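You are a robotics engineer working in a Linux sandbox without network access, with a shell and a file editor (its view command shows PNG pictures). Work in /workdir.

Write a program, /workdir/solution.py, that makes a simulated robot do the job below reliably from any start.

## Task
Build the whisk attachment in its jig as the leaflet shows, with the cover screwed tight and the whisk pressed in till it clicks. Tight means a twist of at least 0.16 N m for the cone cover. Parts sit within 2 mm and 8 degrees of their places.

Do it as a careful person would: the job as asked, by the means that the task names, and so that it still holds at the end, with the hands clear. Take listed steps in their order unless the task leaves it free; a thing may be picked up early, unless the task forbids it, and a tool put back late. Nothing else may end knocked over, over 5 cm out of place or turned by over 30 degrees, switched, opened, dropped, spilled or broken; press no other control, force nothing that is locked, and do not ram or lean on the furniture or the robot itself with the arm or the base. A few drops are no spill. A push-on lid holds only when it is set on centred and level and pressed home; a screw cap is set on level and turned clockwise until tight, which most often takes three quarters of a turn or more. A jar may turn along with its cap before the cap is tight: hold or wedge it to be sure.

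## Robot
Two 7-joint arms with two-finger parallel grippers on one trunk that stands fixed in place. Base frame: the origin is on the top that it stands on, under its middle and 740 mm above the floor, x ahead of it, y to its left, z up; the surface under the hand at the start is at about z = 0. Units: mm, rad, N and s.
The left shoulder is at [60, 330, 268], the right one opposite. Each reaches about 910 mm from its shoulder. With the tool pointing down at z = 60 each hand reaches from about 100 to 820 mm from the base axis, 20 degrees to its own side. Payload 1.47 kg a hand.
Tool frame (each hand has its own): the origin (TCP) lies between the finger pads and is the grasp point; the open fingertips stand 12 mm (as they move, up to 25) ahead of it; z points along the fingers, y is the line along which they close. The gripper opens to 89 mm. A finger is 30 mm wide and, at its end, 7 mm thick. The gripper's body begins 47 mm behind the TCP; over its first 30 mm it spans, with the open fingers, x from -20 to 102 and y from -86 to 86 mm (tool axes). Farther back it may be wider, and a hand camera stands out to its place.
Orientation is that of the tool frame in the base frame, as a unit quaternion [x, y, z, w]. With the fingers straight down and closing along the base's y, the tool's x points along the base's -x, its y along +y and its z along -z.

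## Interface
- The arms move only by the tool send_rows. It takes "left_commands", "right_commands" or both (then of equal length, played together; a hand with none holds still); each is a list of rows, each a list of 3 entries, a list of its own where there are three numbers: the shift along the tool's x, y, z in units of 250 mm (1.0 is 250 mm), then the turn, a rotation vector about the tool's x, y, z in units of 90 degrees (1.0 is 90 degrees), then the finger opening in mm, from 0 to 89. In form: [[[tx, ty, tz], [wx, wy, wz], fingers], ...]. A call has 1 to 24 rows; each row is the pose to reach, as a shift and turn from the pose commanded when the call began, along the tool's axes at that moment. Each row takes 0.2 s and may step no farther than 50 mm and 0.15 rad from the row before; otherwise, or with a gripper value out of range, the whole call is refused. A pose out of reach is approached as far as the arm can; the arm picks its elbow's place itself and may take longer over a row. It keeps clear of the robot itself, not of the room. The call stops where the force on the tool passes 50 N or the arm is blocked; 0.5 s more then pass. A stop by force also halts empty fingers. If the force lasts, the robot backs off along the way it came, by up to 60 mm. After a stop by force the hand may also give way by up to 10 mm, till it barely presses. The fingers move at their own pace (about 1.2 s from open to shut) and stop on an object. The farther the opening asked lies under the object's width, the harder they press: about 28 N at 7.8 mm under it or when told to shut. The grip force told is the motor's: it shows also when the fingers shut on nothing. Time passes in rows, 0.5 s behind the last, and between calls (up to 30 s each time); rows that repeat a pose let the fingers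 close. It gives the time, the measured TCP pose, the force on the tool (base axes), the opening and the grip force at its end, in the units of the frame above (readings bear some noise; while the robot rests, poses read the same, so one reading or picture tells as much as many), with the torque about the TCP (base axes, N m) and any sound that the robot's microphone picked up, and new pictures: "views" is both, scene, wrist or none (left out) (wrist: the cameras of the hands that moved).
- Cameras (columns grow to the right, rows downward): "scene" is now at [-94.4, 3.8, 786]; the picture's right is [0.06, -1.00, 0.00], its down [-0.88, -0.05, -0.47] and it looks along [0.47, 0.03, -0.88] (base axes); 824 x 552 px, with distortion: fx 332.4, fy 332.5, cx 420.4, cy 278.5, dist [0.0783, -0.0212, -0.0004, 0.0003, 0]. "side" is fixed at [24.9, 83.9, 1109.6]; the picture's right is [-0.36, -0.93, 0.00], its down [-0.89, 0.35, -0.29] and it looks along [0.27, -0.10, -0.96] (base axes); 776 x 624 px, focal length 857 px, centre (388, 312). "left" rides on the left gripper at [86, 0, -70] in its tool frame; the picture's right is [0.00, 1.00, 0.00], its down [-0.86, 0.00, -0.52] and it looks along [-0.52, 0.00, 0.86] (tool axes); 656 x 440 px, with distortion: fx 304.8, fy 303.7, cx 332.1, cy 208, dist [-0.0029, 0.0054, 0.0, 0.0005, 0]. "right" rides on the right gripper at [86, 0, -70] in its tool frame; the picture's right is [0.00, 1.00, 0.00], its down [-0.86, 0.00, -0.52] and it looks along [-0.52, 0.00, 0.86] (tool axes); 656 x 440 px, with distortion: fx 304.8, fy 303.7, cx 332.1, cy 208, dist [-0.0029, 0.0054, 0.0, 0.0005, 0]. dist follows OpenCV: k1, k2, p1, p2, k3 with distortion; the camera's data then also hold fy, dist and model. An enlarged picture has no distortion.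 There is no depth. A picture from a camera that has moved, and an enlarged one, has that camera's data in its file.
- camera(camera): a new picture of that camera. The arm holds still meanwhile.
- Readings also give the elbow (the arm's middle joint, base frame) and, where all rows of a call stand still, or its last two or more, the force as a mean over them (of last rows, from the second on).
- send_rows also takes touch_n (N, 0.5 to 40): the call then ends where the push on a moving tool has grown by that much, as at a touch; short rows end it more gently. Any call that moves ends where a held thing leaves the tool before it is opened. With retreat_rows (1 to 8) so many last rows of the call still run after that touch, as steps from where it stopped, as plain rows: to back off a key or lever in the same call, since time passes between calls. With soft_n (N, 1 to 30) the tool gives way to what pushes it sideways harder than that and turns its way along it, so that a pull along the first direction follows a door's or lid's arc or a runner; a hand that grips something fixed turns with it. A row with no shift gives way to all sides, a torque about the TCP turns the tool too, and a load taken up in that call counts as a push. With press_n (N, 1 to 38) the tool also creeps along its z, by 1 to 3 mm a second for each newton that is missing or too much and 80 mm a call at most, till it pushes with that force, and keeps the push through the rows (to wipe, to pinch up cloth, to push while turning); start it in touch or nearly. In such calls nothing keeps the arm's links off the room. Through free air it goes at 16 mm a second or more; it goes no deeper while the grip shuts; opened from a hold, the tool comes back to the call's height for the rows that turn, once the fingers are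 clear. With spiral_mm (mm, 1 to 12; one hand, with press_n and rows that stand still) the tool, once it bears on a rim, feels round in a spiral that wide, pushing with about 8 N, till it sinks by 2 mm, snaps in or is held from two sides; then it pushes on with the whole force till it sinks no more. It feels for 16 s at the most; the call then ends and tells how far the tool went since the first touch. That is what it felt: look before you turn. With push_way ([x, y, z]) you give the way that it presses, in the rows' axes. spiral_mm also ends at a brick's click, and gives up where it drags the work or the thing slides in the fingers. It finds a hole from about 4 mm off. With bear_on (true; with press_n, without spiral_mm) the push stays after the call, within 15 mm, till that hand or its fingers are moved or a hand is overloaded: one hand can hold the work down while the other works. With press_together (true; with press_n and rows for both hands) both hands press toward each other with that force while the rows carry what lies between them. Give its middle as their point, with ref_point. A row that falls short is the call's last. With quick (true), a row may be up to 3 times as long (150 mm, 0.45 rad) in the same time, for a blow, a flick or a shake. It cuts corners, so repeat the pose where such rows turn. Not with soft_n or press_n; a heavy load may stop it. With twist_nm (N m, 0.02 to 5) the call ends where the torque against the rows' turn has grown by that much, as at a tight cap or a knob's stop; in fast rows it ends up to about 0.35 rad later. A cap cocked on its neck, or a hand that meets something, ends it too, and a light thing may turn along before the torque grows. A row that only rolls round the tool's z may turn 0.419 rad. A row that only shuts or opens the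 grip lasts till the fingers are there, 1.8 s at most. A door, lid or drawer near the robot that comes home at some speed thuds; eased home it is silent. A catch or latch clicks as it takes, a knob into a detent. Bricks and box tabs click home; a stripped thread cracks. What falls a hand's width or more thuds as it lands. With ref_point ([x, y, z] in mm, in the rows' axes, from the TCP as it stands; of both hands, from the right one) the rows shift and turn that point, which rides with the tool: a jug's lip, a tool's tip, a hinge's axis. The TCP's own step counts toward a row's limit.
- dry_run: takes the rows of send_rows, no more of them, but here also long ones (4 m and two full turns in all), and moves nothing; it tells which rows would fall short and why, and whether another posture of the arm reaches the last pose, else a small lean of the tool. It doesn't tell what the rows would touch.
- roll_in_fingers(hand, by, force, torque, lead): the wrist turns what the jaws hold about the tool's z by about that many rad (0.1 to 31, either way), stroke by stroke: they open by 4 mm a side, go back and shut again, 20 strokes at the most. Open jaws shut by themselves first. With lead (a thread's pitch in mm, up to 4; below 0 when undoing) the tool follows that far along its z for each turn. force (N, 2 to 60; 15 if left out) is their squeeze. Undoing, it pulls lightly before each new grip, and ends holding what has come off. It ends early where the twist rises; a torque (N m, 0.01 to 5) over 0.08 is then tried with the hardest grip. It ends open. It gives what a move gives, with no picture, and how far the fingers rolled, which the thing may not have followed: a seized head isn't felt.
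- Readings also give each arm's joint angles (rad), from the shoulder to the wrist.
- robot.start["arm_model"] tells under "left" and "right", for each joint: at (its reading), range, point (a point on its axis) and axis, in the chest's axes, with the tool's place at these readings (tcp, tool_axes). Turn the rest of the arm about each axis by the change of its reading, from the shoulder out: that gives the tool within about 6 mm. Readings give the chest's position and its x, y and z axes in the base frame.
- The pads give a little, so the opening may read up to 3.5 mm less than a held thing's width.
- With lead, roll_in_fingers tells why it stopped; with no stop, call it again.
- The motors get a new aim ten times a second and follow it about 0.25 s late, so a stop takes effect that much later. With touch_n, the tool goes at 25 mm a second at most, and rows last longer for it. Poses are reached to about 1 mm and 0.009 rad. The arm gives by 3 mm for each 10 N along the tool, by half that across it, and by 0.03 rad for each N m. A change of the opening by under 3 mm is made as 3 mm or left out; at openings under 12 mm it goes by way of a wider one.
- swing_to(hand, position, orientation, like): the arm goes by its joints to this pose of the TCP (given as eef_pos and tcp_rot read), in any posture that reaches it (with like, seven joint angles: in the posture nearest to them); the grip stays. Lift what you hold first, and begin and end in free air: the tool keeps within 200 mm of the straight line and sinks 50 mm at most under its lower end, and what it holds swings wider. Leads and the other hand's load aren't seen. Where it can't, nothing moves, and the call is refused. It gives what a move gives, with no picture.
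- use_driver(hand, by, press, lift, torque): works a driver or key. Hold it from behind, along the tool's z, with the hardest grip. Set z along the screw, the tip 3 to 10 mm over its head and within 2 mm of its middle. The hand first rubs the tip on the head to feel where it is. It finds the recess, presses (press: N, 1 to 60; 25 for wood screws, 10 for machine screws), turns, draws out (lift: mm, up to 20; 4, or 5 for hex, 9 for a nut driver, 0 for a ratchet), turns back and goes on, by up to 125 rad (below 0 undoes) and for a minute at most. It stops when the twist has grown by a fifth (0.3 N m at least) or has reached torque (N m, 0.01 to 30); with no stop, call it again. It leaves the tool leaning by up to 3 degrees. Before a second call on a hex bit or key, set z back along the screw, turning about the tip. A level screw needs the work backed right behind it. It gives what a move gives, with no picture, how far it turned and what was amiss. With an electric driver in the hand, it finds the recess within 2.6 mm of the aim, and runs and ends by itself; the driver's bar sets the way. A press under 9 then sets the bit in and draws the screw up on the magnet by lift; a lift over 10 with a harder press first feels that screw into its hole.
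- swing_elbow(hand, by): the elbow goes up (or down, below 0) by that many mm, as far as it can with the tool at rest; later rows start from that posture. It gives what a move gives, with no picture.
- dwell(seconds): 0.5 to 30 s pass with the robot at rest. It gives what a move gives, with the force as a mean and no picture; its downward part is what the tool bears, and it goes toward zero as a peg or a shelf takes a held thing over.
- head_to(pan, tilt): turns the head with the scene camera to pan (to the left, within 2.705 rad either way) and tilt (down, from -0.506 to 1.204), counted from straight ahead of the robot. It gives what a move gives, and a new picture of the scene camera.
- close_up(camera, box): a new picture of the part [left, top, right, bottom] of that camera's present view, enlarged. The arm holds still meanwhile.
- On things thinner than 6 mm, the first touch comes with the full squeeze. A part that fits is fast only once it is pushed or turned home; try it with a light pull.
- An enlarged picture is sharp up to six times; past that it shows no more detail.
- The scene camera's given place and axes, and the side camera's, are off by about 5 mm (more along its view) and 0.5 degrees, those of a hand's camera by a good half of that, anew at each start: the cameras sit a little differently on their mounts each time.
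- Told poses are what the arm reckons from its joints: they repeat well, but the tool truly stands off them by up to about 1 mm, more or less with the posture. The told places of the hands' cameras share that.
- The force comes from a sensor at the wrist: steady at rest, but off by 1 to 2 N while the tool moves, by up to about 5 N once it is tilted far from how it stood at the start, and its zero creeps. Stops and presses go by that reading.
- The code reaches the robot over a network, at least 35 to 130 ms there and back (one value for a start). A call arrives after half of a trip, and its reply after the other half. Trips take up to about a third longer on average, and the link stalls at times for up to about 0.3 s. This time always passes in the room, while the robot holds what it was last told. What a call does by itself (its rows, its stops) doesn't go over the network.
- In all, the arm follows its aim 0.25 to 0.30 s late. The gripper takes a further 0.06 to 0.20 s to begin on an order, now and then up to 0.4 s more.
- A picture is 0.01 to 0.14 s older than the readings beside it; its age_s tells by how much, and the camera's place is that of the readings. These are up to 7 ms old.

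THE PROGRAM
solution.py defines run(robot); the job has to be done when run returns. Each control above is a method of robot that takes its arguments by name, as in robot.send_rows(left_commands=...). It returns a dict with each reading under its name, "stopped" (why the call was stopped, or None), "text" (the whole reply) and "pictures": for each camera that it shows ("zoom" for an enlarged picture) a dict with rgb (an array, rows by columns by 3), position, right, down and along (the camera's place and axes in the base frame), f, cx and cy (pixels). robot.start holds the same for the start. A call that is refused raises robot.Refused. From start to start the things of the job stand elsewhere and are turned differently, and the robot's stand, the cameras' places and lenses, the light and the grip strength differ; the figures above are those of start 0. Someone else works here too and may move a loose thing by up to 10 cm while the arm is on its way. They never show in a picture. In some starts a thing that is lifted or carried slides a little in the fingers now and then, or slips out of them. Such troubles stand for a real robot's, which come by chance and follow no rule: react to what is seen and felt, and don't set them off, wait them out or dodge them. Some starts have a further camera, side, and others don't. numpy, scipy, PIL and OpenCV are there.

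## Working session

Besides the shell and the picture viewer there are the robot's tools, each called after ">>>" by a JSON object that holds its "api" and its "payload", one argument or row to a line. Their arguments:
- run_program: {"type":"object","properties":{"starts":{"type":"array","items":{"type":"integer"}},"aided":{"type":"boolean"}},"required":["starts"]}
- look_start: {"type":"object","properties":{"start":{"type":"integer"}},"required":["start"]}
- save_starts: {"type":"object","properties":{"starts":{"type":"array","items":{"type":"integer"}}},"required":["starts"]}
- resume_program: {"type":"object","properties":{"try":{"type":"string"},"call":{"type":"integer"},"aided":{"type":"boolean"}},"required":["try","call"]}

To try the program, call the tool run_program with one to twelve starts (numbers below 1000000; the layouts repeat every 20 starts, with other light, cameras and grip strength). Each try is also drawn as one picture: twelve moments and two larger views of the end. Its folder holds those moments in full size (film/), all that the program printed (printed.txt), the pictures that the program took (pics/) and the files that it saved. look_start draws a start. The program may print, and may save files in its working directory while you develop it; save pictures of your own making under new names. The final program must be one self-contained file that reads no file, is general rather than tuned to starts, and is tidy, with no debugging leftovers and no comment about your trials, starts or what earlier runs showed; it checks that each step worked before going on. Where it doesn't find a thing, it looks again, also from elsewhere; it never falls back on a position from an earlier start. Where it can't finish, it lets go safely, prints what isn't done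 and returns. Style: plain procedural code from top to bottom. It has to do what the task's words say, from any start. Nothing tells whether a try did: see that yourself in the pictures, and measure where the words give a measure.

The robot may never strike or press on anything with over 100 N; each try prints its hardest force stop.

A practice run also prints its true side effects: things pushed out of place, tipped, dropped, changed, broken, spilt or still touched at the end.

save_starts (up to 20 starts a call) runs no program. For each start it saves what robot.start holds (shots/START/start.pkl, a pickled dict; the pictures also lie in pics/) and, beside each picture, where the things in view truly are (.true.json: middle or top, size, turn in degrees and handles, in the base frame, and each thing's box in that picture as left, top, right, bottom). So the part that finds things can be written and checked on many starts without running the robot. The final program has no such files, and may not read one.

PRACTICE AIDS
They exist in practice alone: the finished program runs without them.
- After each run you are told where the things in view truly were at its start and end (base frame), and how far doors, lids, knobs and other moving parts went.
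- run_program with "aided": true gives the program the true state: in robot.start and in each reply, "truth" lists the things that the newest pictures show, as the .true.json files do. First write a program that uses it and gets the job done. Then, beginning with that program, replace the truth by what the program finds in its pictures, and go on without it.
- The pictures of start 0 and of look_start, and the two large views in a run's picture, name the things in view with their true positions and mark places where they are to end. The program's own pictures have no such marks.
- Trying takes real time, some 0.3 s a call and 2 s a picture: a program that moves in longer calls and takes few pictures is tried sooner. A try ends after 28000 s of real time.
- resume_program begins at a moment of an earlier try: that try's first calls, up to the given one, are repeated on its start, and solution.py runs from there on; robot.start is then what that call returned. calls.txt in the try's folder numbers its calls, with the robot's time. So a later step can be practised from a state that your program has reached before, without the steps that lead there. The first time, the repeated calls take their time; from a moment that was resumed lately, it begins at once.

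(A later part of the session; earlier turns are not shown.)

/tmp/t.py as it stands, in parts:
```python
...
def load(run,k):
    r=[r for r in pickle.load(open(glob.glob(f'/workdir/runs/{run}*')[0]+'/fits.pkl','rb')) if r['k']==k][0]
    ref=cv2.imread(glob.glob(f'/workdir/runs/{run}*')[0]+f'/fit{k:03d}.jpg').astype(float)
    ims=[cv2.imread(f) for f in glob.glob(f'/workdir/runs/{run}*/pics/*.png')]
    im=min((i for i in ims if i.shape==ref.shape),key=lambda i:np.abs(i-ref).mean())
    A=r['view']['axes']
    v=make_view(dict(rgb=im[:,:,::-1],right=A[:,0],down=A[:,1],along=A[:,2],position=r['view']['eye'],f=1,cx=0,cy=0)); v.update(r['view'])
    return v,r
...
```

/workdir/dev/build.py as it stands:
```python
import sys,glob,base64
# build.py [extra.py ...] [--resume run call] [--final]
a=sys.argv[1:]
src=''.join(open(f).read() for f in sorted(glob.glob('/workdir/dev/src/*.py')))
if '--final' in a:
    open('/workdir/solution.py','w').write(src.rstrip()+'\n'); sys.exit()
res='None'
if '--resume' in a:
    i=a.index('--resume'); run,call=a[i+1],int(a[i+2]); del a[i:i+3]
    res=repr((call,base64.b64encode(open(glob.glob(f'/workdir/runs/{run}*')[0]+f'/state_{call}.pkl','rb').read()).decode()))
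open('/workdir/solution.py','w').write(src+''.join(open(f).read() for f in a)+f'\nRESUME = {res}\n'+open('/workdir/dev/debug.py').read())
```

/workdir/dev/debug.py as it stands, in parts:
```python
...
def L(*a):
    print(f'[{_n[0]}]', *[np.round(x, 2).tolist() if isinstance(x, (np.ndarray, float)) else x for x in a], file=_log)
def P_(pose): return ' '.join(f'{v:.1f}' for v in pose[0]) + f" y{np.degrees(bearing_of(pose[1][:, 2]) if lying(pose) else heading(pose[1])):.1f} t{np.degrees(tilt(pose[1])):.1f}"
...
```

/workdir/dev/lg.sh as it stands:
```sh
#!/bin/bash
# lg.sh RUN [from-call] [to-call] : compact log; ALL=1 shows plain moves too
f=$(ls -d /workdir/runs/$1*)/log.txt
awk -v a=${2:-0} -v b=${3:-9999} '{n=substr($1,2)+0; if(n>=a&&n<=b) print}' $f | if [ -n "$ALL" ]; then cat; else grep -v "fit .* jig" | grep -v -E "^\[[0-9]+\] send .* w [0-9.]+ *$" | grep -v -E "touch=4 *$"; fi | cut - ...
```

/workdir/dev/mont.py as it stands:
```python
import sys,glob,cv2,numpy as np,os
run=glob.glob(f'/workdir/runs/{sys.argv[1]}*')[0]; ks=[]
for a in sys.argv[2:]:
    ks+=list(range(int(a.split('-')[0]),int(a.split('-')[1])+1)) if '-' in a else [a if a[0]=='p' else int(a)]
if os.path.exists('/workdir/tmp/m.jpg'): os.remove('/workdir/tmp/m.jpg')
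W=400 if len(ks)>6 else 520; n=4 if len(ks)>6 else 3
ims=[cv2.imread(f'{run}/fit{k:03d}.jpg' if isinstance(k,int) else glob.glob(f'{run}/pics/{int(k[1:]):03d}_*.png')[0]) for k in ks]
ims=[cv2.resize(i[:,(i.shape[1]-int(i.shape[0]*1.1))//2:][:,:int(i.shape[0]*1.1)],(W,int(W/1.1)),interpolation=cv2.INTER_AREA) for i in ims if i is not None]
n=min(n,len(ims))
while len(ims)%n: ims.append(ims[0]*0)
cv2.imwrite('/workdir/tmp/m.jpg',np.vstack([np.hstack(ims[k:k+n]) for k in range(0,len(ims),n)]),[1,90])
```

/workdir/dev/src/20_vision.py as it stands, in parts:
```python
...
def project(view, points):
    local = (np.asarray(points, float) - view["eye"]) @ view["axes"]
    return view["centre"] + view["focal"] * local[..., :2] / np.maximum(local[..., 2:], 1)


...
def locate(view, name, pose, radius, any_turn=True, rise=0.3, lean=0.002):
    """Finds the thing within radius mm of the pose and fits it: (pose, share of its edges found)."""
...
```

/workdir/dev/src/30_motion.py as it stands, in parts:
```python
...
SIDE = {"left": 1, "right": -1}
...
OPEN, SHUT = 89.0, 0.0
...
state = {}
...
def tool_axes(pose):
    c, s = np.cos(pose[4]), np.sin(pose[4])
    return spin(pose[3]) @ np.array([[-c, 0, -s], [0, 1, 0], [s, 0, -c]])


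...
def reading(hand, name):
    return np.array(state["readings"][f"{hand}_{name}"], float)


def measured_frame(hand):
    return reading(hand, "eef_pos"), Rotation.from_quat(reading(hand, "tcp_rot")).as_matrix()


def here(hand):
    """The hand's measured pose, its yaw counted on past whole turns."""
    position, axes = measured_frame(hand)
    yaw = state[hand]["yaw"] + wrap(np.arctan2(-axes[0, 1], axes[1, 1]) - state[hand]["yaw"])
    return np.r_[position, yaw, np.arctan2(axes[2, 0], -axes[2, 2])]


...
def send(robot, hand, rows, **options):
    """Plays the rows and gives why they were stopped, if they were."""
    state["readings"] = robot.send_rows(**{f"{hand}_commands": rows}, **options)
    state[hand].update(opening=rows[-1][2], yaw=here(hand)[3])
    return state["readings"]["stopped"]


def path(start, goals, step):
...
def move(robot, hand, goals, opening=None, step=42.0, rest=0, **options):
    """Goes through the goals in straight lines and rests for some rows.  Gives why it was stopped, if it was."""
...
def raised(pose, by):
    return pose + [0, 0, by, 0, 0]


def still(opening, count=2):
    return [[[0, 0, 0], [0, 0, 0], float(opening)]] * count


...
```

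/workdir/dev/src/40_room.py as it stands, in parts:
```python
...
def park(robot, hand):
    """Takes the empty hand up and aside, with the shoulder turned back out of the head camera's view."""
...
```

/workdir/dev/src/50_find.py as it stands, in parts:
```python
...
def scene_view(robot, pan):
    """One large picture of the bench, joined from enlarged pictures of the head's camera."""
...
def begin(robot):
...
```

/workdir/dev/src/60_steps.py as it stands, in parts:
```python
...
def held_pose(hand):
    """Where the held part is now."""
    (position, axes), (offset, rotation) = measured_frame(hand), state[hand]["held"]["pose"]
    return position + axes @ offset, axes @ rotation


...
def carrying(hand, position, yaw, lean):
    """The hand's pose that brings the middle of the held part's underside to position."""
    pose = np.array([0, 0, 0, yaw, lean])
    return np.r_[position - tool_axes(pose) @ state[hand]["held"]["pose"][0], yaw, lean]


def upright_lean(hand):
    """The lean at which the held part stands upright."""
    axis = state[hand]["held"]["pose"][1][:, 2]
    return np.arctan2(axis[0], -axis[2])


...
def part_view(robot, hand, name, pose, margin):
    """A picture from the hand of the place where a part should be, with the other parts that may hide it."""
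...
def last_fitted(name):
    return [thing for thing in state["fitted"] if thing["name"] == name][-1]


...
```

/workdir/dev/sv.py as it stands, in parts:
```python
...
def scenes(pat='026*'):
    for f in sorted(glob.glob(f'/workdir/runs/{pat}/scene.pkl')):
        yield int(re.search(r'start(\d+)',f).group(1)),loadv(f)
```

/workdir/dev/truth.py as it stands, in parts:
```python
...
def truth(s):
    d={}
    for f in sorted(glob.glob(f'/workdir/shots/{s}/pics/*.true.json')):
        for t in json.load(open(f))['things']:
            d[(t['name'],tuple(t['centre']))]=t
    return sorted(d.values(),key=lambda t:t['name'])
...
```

View /workdir/runs/027_start18/film.png

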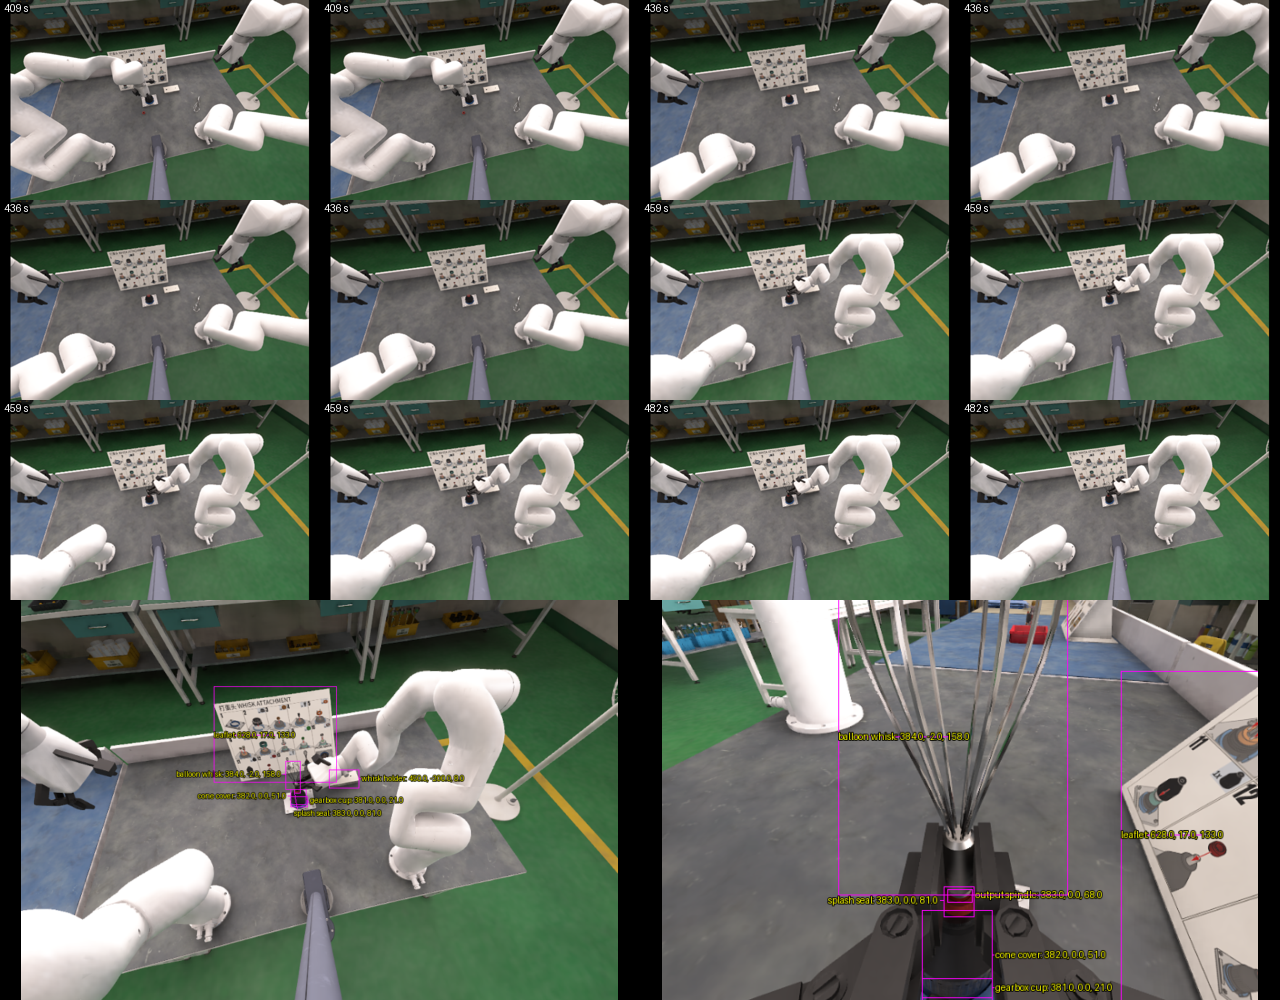

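```bash
cd /workdir && tail -12 runs/027_start18/calls.txt | cut -c1-400; cat runs/027_start18/printed.txt | tail; grep -l -i -E "click|sound|thud" runs/*/log.txt runs/*/printed.txt 2>/dev/null; grep -h -i -E "click|sound|thud" runs/*/log.txt | cut -c1-400 | head; python - <<'E'
import pickle
s=pickle.load(open('/workdir/runs/027_start18/state_300.pkl','rb')); print(s['readings'].keys()); print(s['readings']['text'])
E
python - <<'E'
import cv2,numpy as np
a=[cv2.imread('/workdir/runs/027_start18/'+f) for f in ['fit008.jpg','fit009.jpg','pics/348_zoom.png','pics/351_right.png']]
a=[cv2.resize(x,(656,440)) for x in a]
cv2.imwrite('/workdir/tmp/m.jpg',np.vstack([np.hstack(a[:2]),np.hstack(a[2:])]))
E
```

```text
295 452.2 s send_rows
296 452.2 s close_up
297 456.1 s send_rows
298 456.2 s close_up
299 456.3 s close_up
300 459.0 s send_rows
301 459.0 s close_up
302 461.2 s send_rows
303 478.6 s send_rows
304 478.7 s camera
305 479.8 s dwell
306 481.5 s send_rows
dict_keys(['stopped', 'text', 'time_s', 'left_eef_pos', 'left_tcp_rot', 'left_wrist_force', 'left_mean force', 'left_wrist_torque', 'left_width', 'left_grasp_force', 'left_joint angles', 'left_elbow', 'right_eef_pos', 'right_tcp_rot', 'right_wrist_force', 'right_mean force', 'right_wrist_torque', 'right_width', 'right_grasp_force', 'right_joint angles', 'right_elbow', "right joints allow a turn about the tool's z of", 'chest position', 'chest axes', 'head pan, tilt', 'truth'])
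time_s: 459.0
left_eef_pos: [329.8, 459.6, 321.3]
left_tcp_rot: [-0.607, 0.795, 0.0, 0.002]
left_wrist_force: [-0.8, -0.3, 0.1]
left_mean force: [-0.67, -0.27, 0.12]
left_wrist_torque: [0.05, -0.13, -0.01]
left_width: 88.8
left_grasp_force: 0.0
left_joint angles: [-0.442, -0.62, -0.005, 2.325, -0.003, 1.433, -2.283]
left_elbow: [-55.0, 276.0, 536.9]
right_eef_pos: [384.6, -19.2, 125.2]
right_tcp_rot: [0.462, 0.592, 0.406, -0.521]
right_wrist_force: [0.2, -0.2, 0.0]
right_mean force: [-0.08, -0.22, -0.22]
right_wrist_torque: [-0.05, -0.02, 0.05]
right_width: 14.0
right_grasp_force: 23.8
right_joint angles: [-0.311, 0.468, 0.539, 2.363, 1.372, 1.26, -2.735]
right_elbow: [232.0, -356.9, 508.9]
right joints allow a turn about the tool's z of: [5.76, -0.349]
chest position: [-0.0, 0.1, 268.0]
chest axes: [[1.0, 0.0, 0.0], [0.0, 1.0, 0.0], [0.0, 0.0, 1.0]]
head pan, tilt: [-0.209, 1.04]
```

View /workdir/tmp/m.jpg

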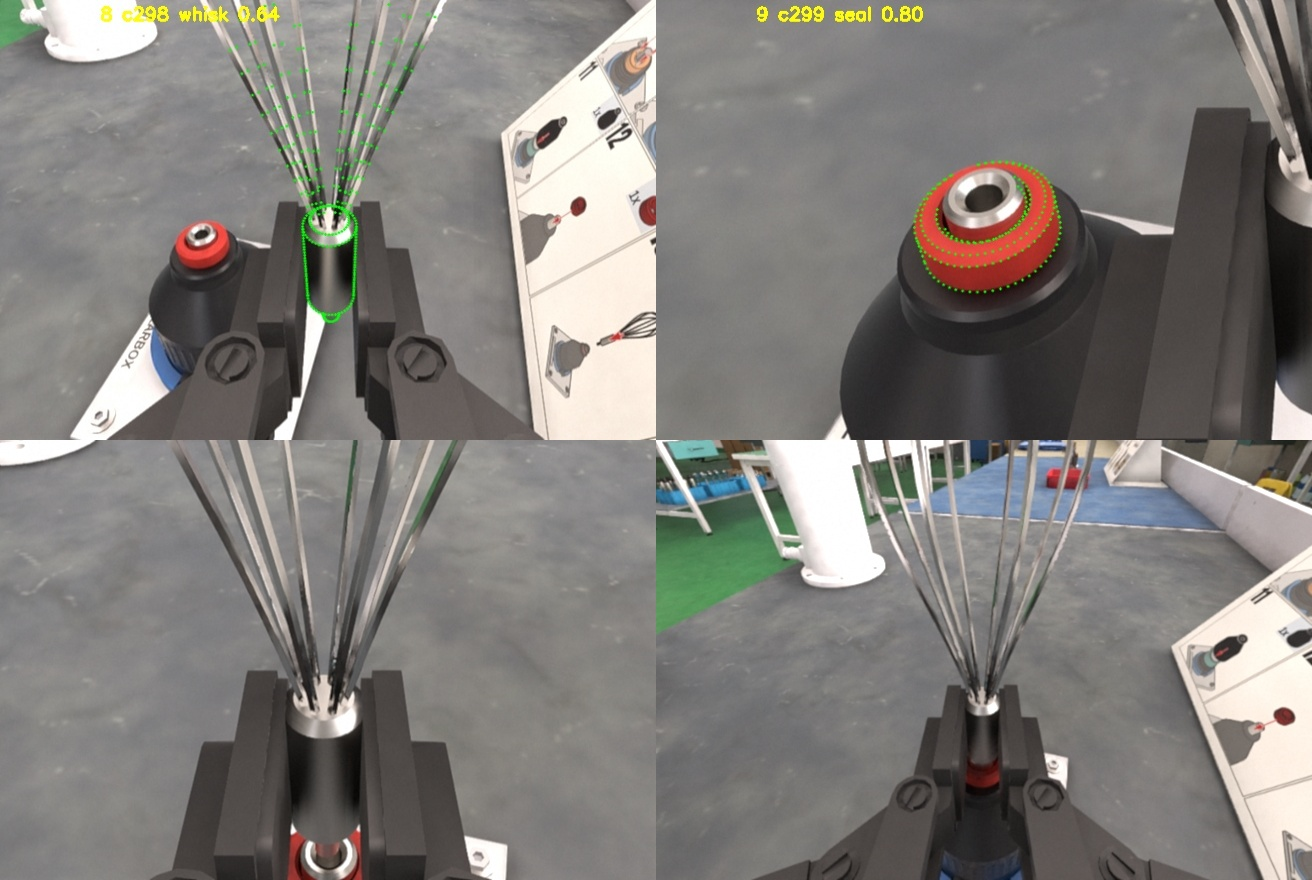

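```bash
cd /workdir && export OMP_NUM_THREADS=1 && cat > dev/x7.py <<'E'
def run(robot): pass
def resumed(robot):
    state['readings'] = robot.dwell(seconds=0.5); hand = state['hand']
    spot = last_fitted('seal')['pose'][0]
    seated = carrying(hand, np.r_[spot[:2], 77.5], here(hand)[3], upright_lean(hand))
    move(robot, hand, [raised(seated, -3)], step=2, touch_n=3); L('underside', P_(held_pose(hand)))
    for n in (6, 10, 14, 18, 24, 30):
        way = (np.array([0, 0, -1.0]) @ measured_frame(hand)[1]).tolist()
        send(robot, hand, still(SHUT, 6), press_n=n, push_way=way); L('underside', P_(held_pose(hand))); L(repr([k for k in state['readings'] if not k.startswith(('left', 'right'))]), state['readings']['text'][-200:].replace('\n', '|'))
    state['readings'] = robot.dwell(seconds=0.5)
    move(robot, hand, [seated], step=1); L('underside', P_(held_pose(hand)))
    move(robot, hand, [raised(here(hand), 4)], step=1, touch_n=4); L('underside', P_(held_pose(hand)))
    move(robot, hand, [seated], step=1); L('underside', P_(held_pose(hand)))
    pose = held_pose(hand)
    send(robot, hand, still(40))
    state[hand]['held'] = None
    p = here(hand); p[:3] -= 45 * tool_axes(p)[:, 2]; move(robot, hand, [p], step=10, rest=2)
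    v = part_view(robot, hand, 'whisk', pose, 4); locate(v, 'whisk', pose, 3, rise=3, lean=0.03)
    p = here(hand); p[:3] -= 45 * tool_axes(p)[:, 2]; move(robot, hand, [p], step=10, rest=2)
    v = part_view(robot, hand, 'whisk', pose, 4); locate(v, 'whisk', pose, 3, rise=3, lean=0.03)
E
python dev/build.py dev/x7.py --resume 027 300
```

```text
(no output)
```

>>> {"api": "resume_program", "payload": {
  "try": "027_start18",
  "call": 300,
  "aided": true
}}

```text
start 18: the program ran to its end; ended at 486 s after 17 calls; force stops 0; side effects: none; picture: runs/028_start18/film.png
truly, at the start (base frame, mm): gearbox cup middle [436.0, 118.0, 12.0], turned -160.0 degrees; wide bush middle [340.0, -185.0, 4.0], turned 43.0 degrees; sun pinion middle [456.0, -92.0, 15.0], turned -46.0 degrees; planet carrier middle [346.0, 117.0, 11.0], turned 64.0 degrees; planet gear middle [201.0, 77.0, 5.0], turned -55.0 degrees; planet gear middle [265.0, 22.0, 5.0], turned 112.0 degrees; planet gear middle [376.0, -123.0, 5.0], turned 91.0 degrees; ring gear middle [320.0, 397.0, 9.0], turned 143.0 degrees; output spindle middle [276.0, -100.0, 20.0], turned 86.0 degrees; spacer middle [230.0, -47.0, 4.0], turned -106.0 degrees; spindle bearing middle [490.0, -10.0, 4.0], turned -85.0 degrees; cone cover middle [298.0, 235.0, 26.0], turned -150.0 degrees; splash seal middle [282.0, 61.0, 4.0], turned 25.0 degrees; balloon whisk middle [265.0, -365.0, 15.0], turned -106.0 degrees; whisk holder middle [450.0, -200.0, 8.0], turned -90.0 degrees; leaflet middle [628.0, 17.0, 133.0], turned -89.0 degrees
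truly, at the end (base frame, mm): gearbox cup middle [380.0, 0.0, 20.0], turned -90.0 degrees; output spindle middle [380.0, 0.0, 67.0], turned 58.0 degrees; spindle bearing middle [380.0, 0.0, 67.0], turned -79.0 degrees; cone cover middle [380.0, 0.0, 50.0], turned 88.0 degrees; splash seal middle [380.0, 1.0, 80.0], turned 15.0 degrees; balloon whisk middle [380.0, 0.0, 154.0], turned -96.0 degrees; whisk holder middle [450.0, -200.0, 8.0], turned -90.0 degrees; leaflet middle [628.0, 17.0, 133.0], turned -89.0 degrees
```

```bash
cd /workdir && ALL=1 W=420 dev/lg.sh 028 289; python dev/mont.py 028 1-2
```

```text
[301] dwel r 460.0 384.8 -19.2 125.2 y-75.9 l82.7 F 0.2 -0.1 -0.2 T 0.05 q -0.3 0.5 0.5 2.4 1.4 1.3 -2.7 w 14.0 secon=0.5 
[302] send r 462.4 384.6 -18.9 108.7 y-76.0 l83.2 F -0.1 -0.2 2.5 T 0.05 q -0.3 0.5 0.5 2.3 1.4 1.2 -2.8 w 14.0 touch=3 
[302] underside 379.8 0.4 75.1 y173.5 t0.1
[303] send r 464.2 384.8 -18.6 108.5 y-75.9 l83.3 F -0.8 -1.0 6.9 T 0.05 q -0.3 0.5 0.5 2.3 1.4 1.2 -2.8 w 14.0 press=6 
[303] underside 380.0 0.8 75.0 y173.6 t0.2
[303] ['stopped', 'text', 'time_s', 'chest position', 'chest axes', 'head pan, tilt', 'truth', 'pictures'] right joints allow a turn about the tool's z of: [5.76, -0.175]|chest position: [-0.0, 0.1, 268.0]|chest axes: [[1.0, 0.0, 0.0001], [0.0, 1.0, 0.0], [-0.0001, 0.0, 1.0]]|head pan, tilt: [-0.209, 1.04]
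[304] send r 466.0 384.9 -18.7 108.5 y-75.9 l83.5 F -0.4 -0.3 9.5 T 0.06 q -0.3 0.5 0.5 2.3 1.4 1.2 -2.8 w 14.0 press=10 
[304] underside 380.2 0.8 75.0 y173.5 t0.4
[304] ['stopped', 'text', 'time_s', 'chest position', 'chest axes', 'head pan, tilt', 'truth', 'pictures'] right joints allow a turn about the tool's z of: [5.76, -0.175]|chest position: [-0.0, 0.1, 268.0]|chest axes: [[1.0, 0.0, 0.0001], [0.0, 1.0, 0.0], [-0.0001, 0.0, 1.0]]|head pan, tilt: [-0.209, 1.04]
[305] send r 467.8 384.9 -18.4 108.3 y-75.7 l83.7 F -2.4 -3.3 15.8 T 0.09 q -0.3 0.5 0.5 2.3 1.4 1.2 -2.8 w 14.0 press=14 
[305] underside 380.0 1.2 74.9 y173.8 t0.5
[305] ['stopped', 'text', 'time_s', 'chest position', 'chest axes', 'head pan, tilt', 'truth', 'pictures'] right joints allow a turn about the tool's z of: [5.76, -0.175]|chest position: [-0.0, 0.1, 268.0]|chest axes: [[1.0, 0.0, 0.0002], [0.0, 1.0, 0.0], [-0.0002, 0.0, 1.0]]|head pan, tilt: [-0.209, 1.04]
[306] send r 469.6 384.8 -18.4 108.0 y-75.7 l83.8 F -2.3 -2.5 17.8 T 0.03 q -0.3 0.5 0.5 2.3 1.4 1.3 -2.8 w 14.0 press=18 
[306] underside 380.0 1.2 74.6 y173.8 t0.7
[306] ['stopped', 'text', 'time_s', 'chest position', 'chest axes', 'head pan, tilt', 'truth', 'pictures'] right joints allow a turn about the tool's z of: [5.76, -0.175]|chest position: [-0.0, 0.1, 268.0]|chest axes: [[1.0, 0.0, 0.0002], [0.0, 1.0, 0.0], [-0.0002, 0.0, 1.0]]|head pan, tilt: [-0.209, 1.04]
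[307] send r 471.4 384.8 -17.7 106.6 y-75.6 l84.1 F -2.6 -3.5 23.0 T 0.11 q -0.3 0.6 0.5 2.3 1.4 1.3 -2.8 w 14.0 press=24 heard: snap
[307] underside 379.8 2.1 73.4 y173.9 t1.0
[307] ['stopped', 'text', 'time_s', 'chest position', 'chest axes', 'head pan, tilt', 'heard', 'truth', 'pictures']  allow a turn about the tool's z of: [5.76, -0.175]|chest position: [-0.1, 0.1, 268.0]|chest axes: [[1.0, 0.0, 0.0003], [0.0, 1.0, 0.0], [-0.0003, 0.0, 1.0]]|head pan, tilt: [-0.209, 1.04]|heard: snap
[308] send r 473.1 384.5 -17.2 102.9 y-75.7 l84.6 F -2.3 -2.4 25.3 T 0.03 q -0.3 0.6 0.5 2.3 1.4 1.3 -2.8 w 14.0 press=30 
[308] underside 379.5 2.9 69.8 y173.8 t1.5
[308] ['stopped', 'text', 'time_s', 'chest position', 'chest axes', 'head pan, tilt', 'truth', 'pictures'] right joints allow a turn about the tool's z of: [5.76, -0.175]|chest position: [-0.1, 0.1, 268.0]|chest axes: [[1.0, 0.0, 0.0003], [0.0, 1.0, 0.0], [-0.0003, 0.0, 1.0]]|head pan, tilt: [-0.209, 1.04]
[309] dwel r 474.2 384.5 -17.2 102.9 y-75.7 l84.6 F -2.4 -1.9 25.1 T 0.04 q -0.3 0.6 0.5 2.3 1.4 1.3 -2.8 w 14.0 secon=0.5 
[310] send r 476.6 384.0 -17.6 103.6 y-76.0 l82.7 F 0.0 5.6 4.3 T 0.06 q -0.3 0.5 0.5 2.3 1.4 1.2 -2.8 w 14.0  
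[310] underside 379.2 1.4 69.8 y173.4 t0.5
[311] send r 478.0 384.0 -19.1 105.7 y-76.0 l82.3 F 0.0 3.2 0.5 T 0.05 q -0.3 0.5 0.5 2.3 1.4 1.2 -2.8 w 14.0 touch=4 
[311] underside 379.3 -0.3 71.8 y173.4 t0.8
[312] send r 479.8 385.7 -19.9 111.1 y-76.0 l82.8 F -0.9 1.1 -1.7 T 0.06 q -0.3 0.5 0.5 2.3 1.4 1.2 -2.8 w 14.0  
[312] underside 380.9 -0.8 77.4 y173.5 t0.3
[313] send r 481.3 385.6 -20.7 111.0 y-75.9 l82.9 F 0.4 0.0 -0.1 T 0.09 q -0.3 0.5 0.5 2.3 1.4 1.2 -2.8 w 39.6  
[314] send r 483.3 395.9 -63.8 117.1 y-75.9 l82.9 F -0.1 0.2 0.5 T 0.01 q -0.4 0.5 0.5 2.3 1.3 1.3 -2.7 w 39.6  
[315]   fit 1 whisk 379.2 0.9 76.3 y173.9 t0.1 s 0.8
[316] send r 485.7 407.2 -107.2 122.7 y-75.9 l82.9 F 0.1 0.1 0.3 T 0.05 q -0.4 0.5 0.4 2.3 1.2 1.4 -2.7 w 39.6  
[317]   fit 2 whisk 379.2 1.3 76.2 y173.7 t0.5 s 0.86
```

View /workdir/tmp/m.jpg

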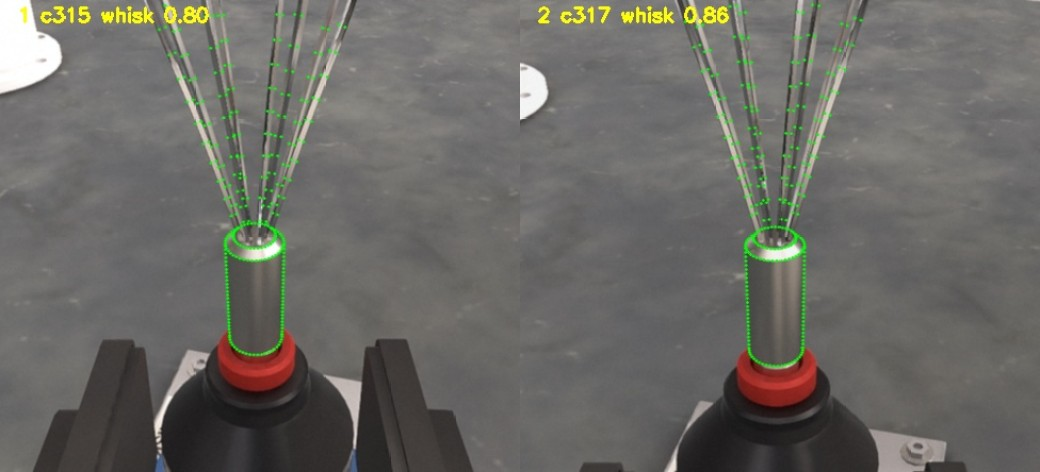

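```bash
cd /workdir && export OMP_NUM_THREADS=1
cat > dev/x6.py <<'E'
def run(robot):
    begin(robot)
    for hand in SIDE: park(robot, hand)
    v = scene_view(robot, 0)
    pickle.dump({k: w for k, w in v.items() if k != 'image'}, open('scene.pkl', 'wb'))
    for hand in SIDE:
        send(robot, hand, still(0, 3)); print(hand, reading(hand, 'grasp_force'))
E
python dev/build.py dev/x6.py; python - <<'E'
import sys; sys.path.insert(0,'/workdir/dev'); from sv import *
out=[]
for S,v in list(scenes('026*'))+list(scenes('025_start37')):
    t=[t for t in truth(S%20) if t['name']=='balloon whisk'][0]
    u,w=project(v,t['centre']).astype(int); print(S,t['centre'],t['tilt'])
    im=cv2.copyMakeBorder(v['rgb'],200,200,200,200,0)[w+40:w+360,u+40:u+360,::-1]
    out.append(cv2.resize(im,(440,440),interpolation=cv2.INTER_CUBIC))
cv2.imwrite('/workdir/tmp/m.jpg',np.vstack([np.hstack(out[k:k+3]) for k in range(0,9,3)]))
E
```

```text
23 [322.0, 59.0, 21.0] 87
24 [405.0, -142.0, 15.0] 83
27 [343.0, -307.0, 15.0] 83
28 [490.0, -271.0, 16.0] 82
29 [400.0, -467.0, 16.0] 82
32 [282.0, -184.0, 17.0] 85
33 [425.0, -67.0, 20.0] 86
36 [267.0, -201.0, 16.0] 82
37 [364.0, -8.0, 23.0] 91
```

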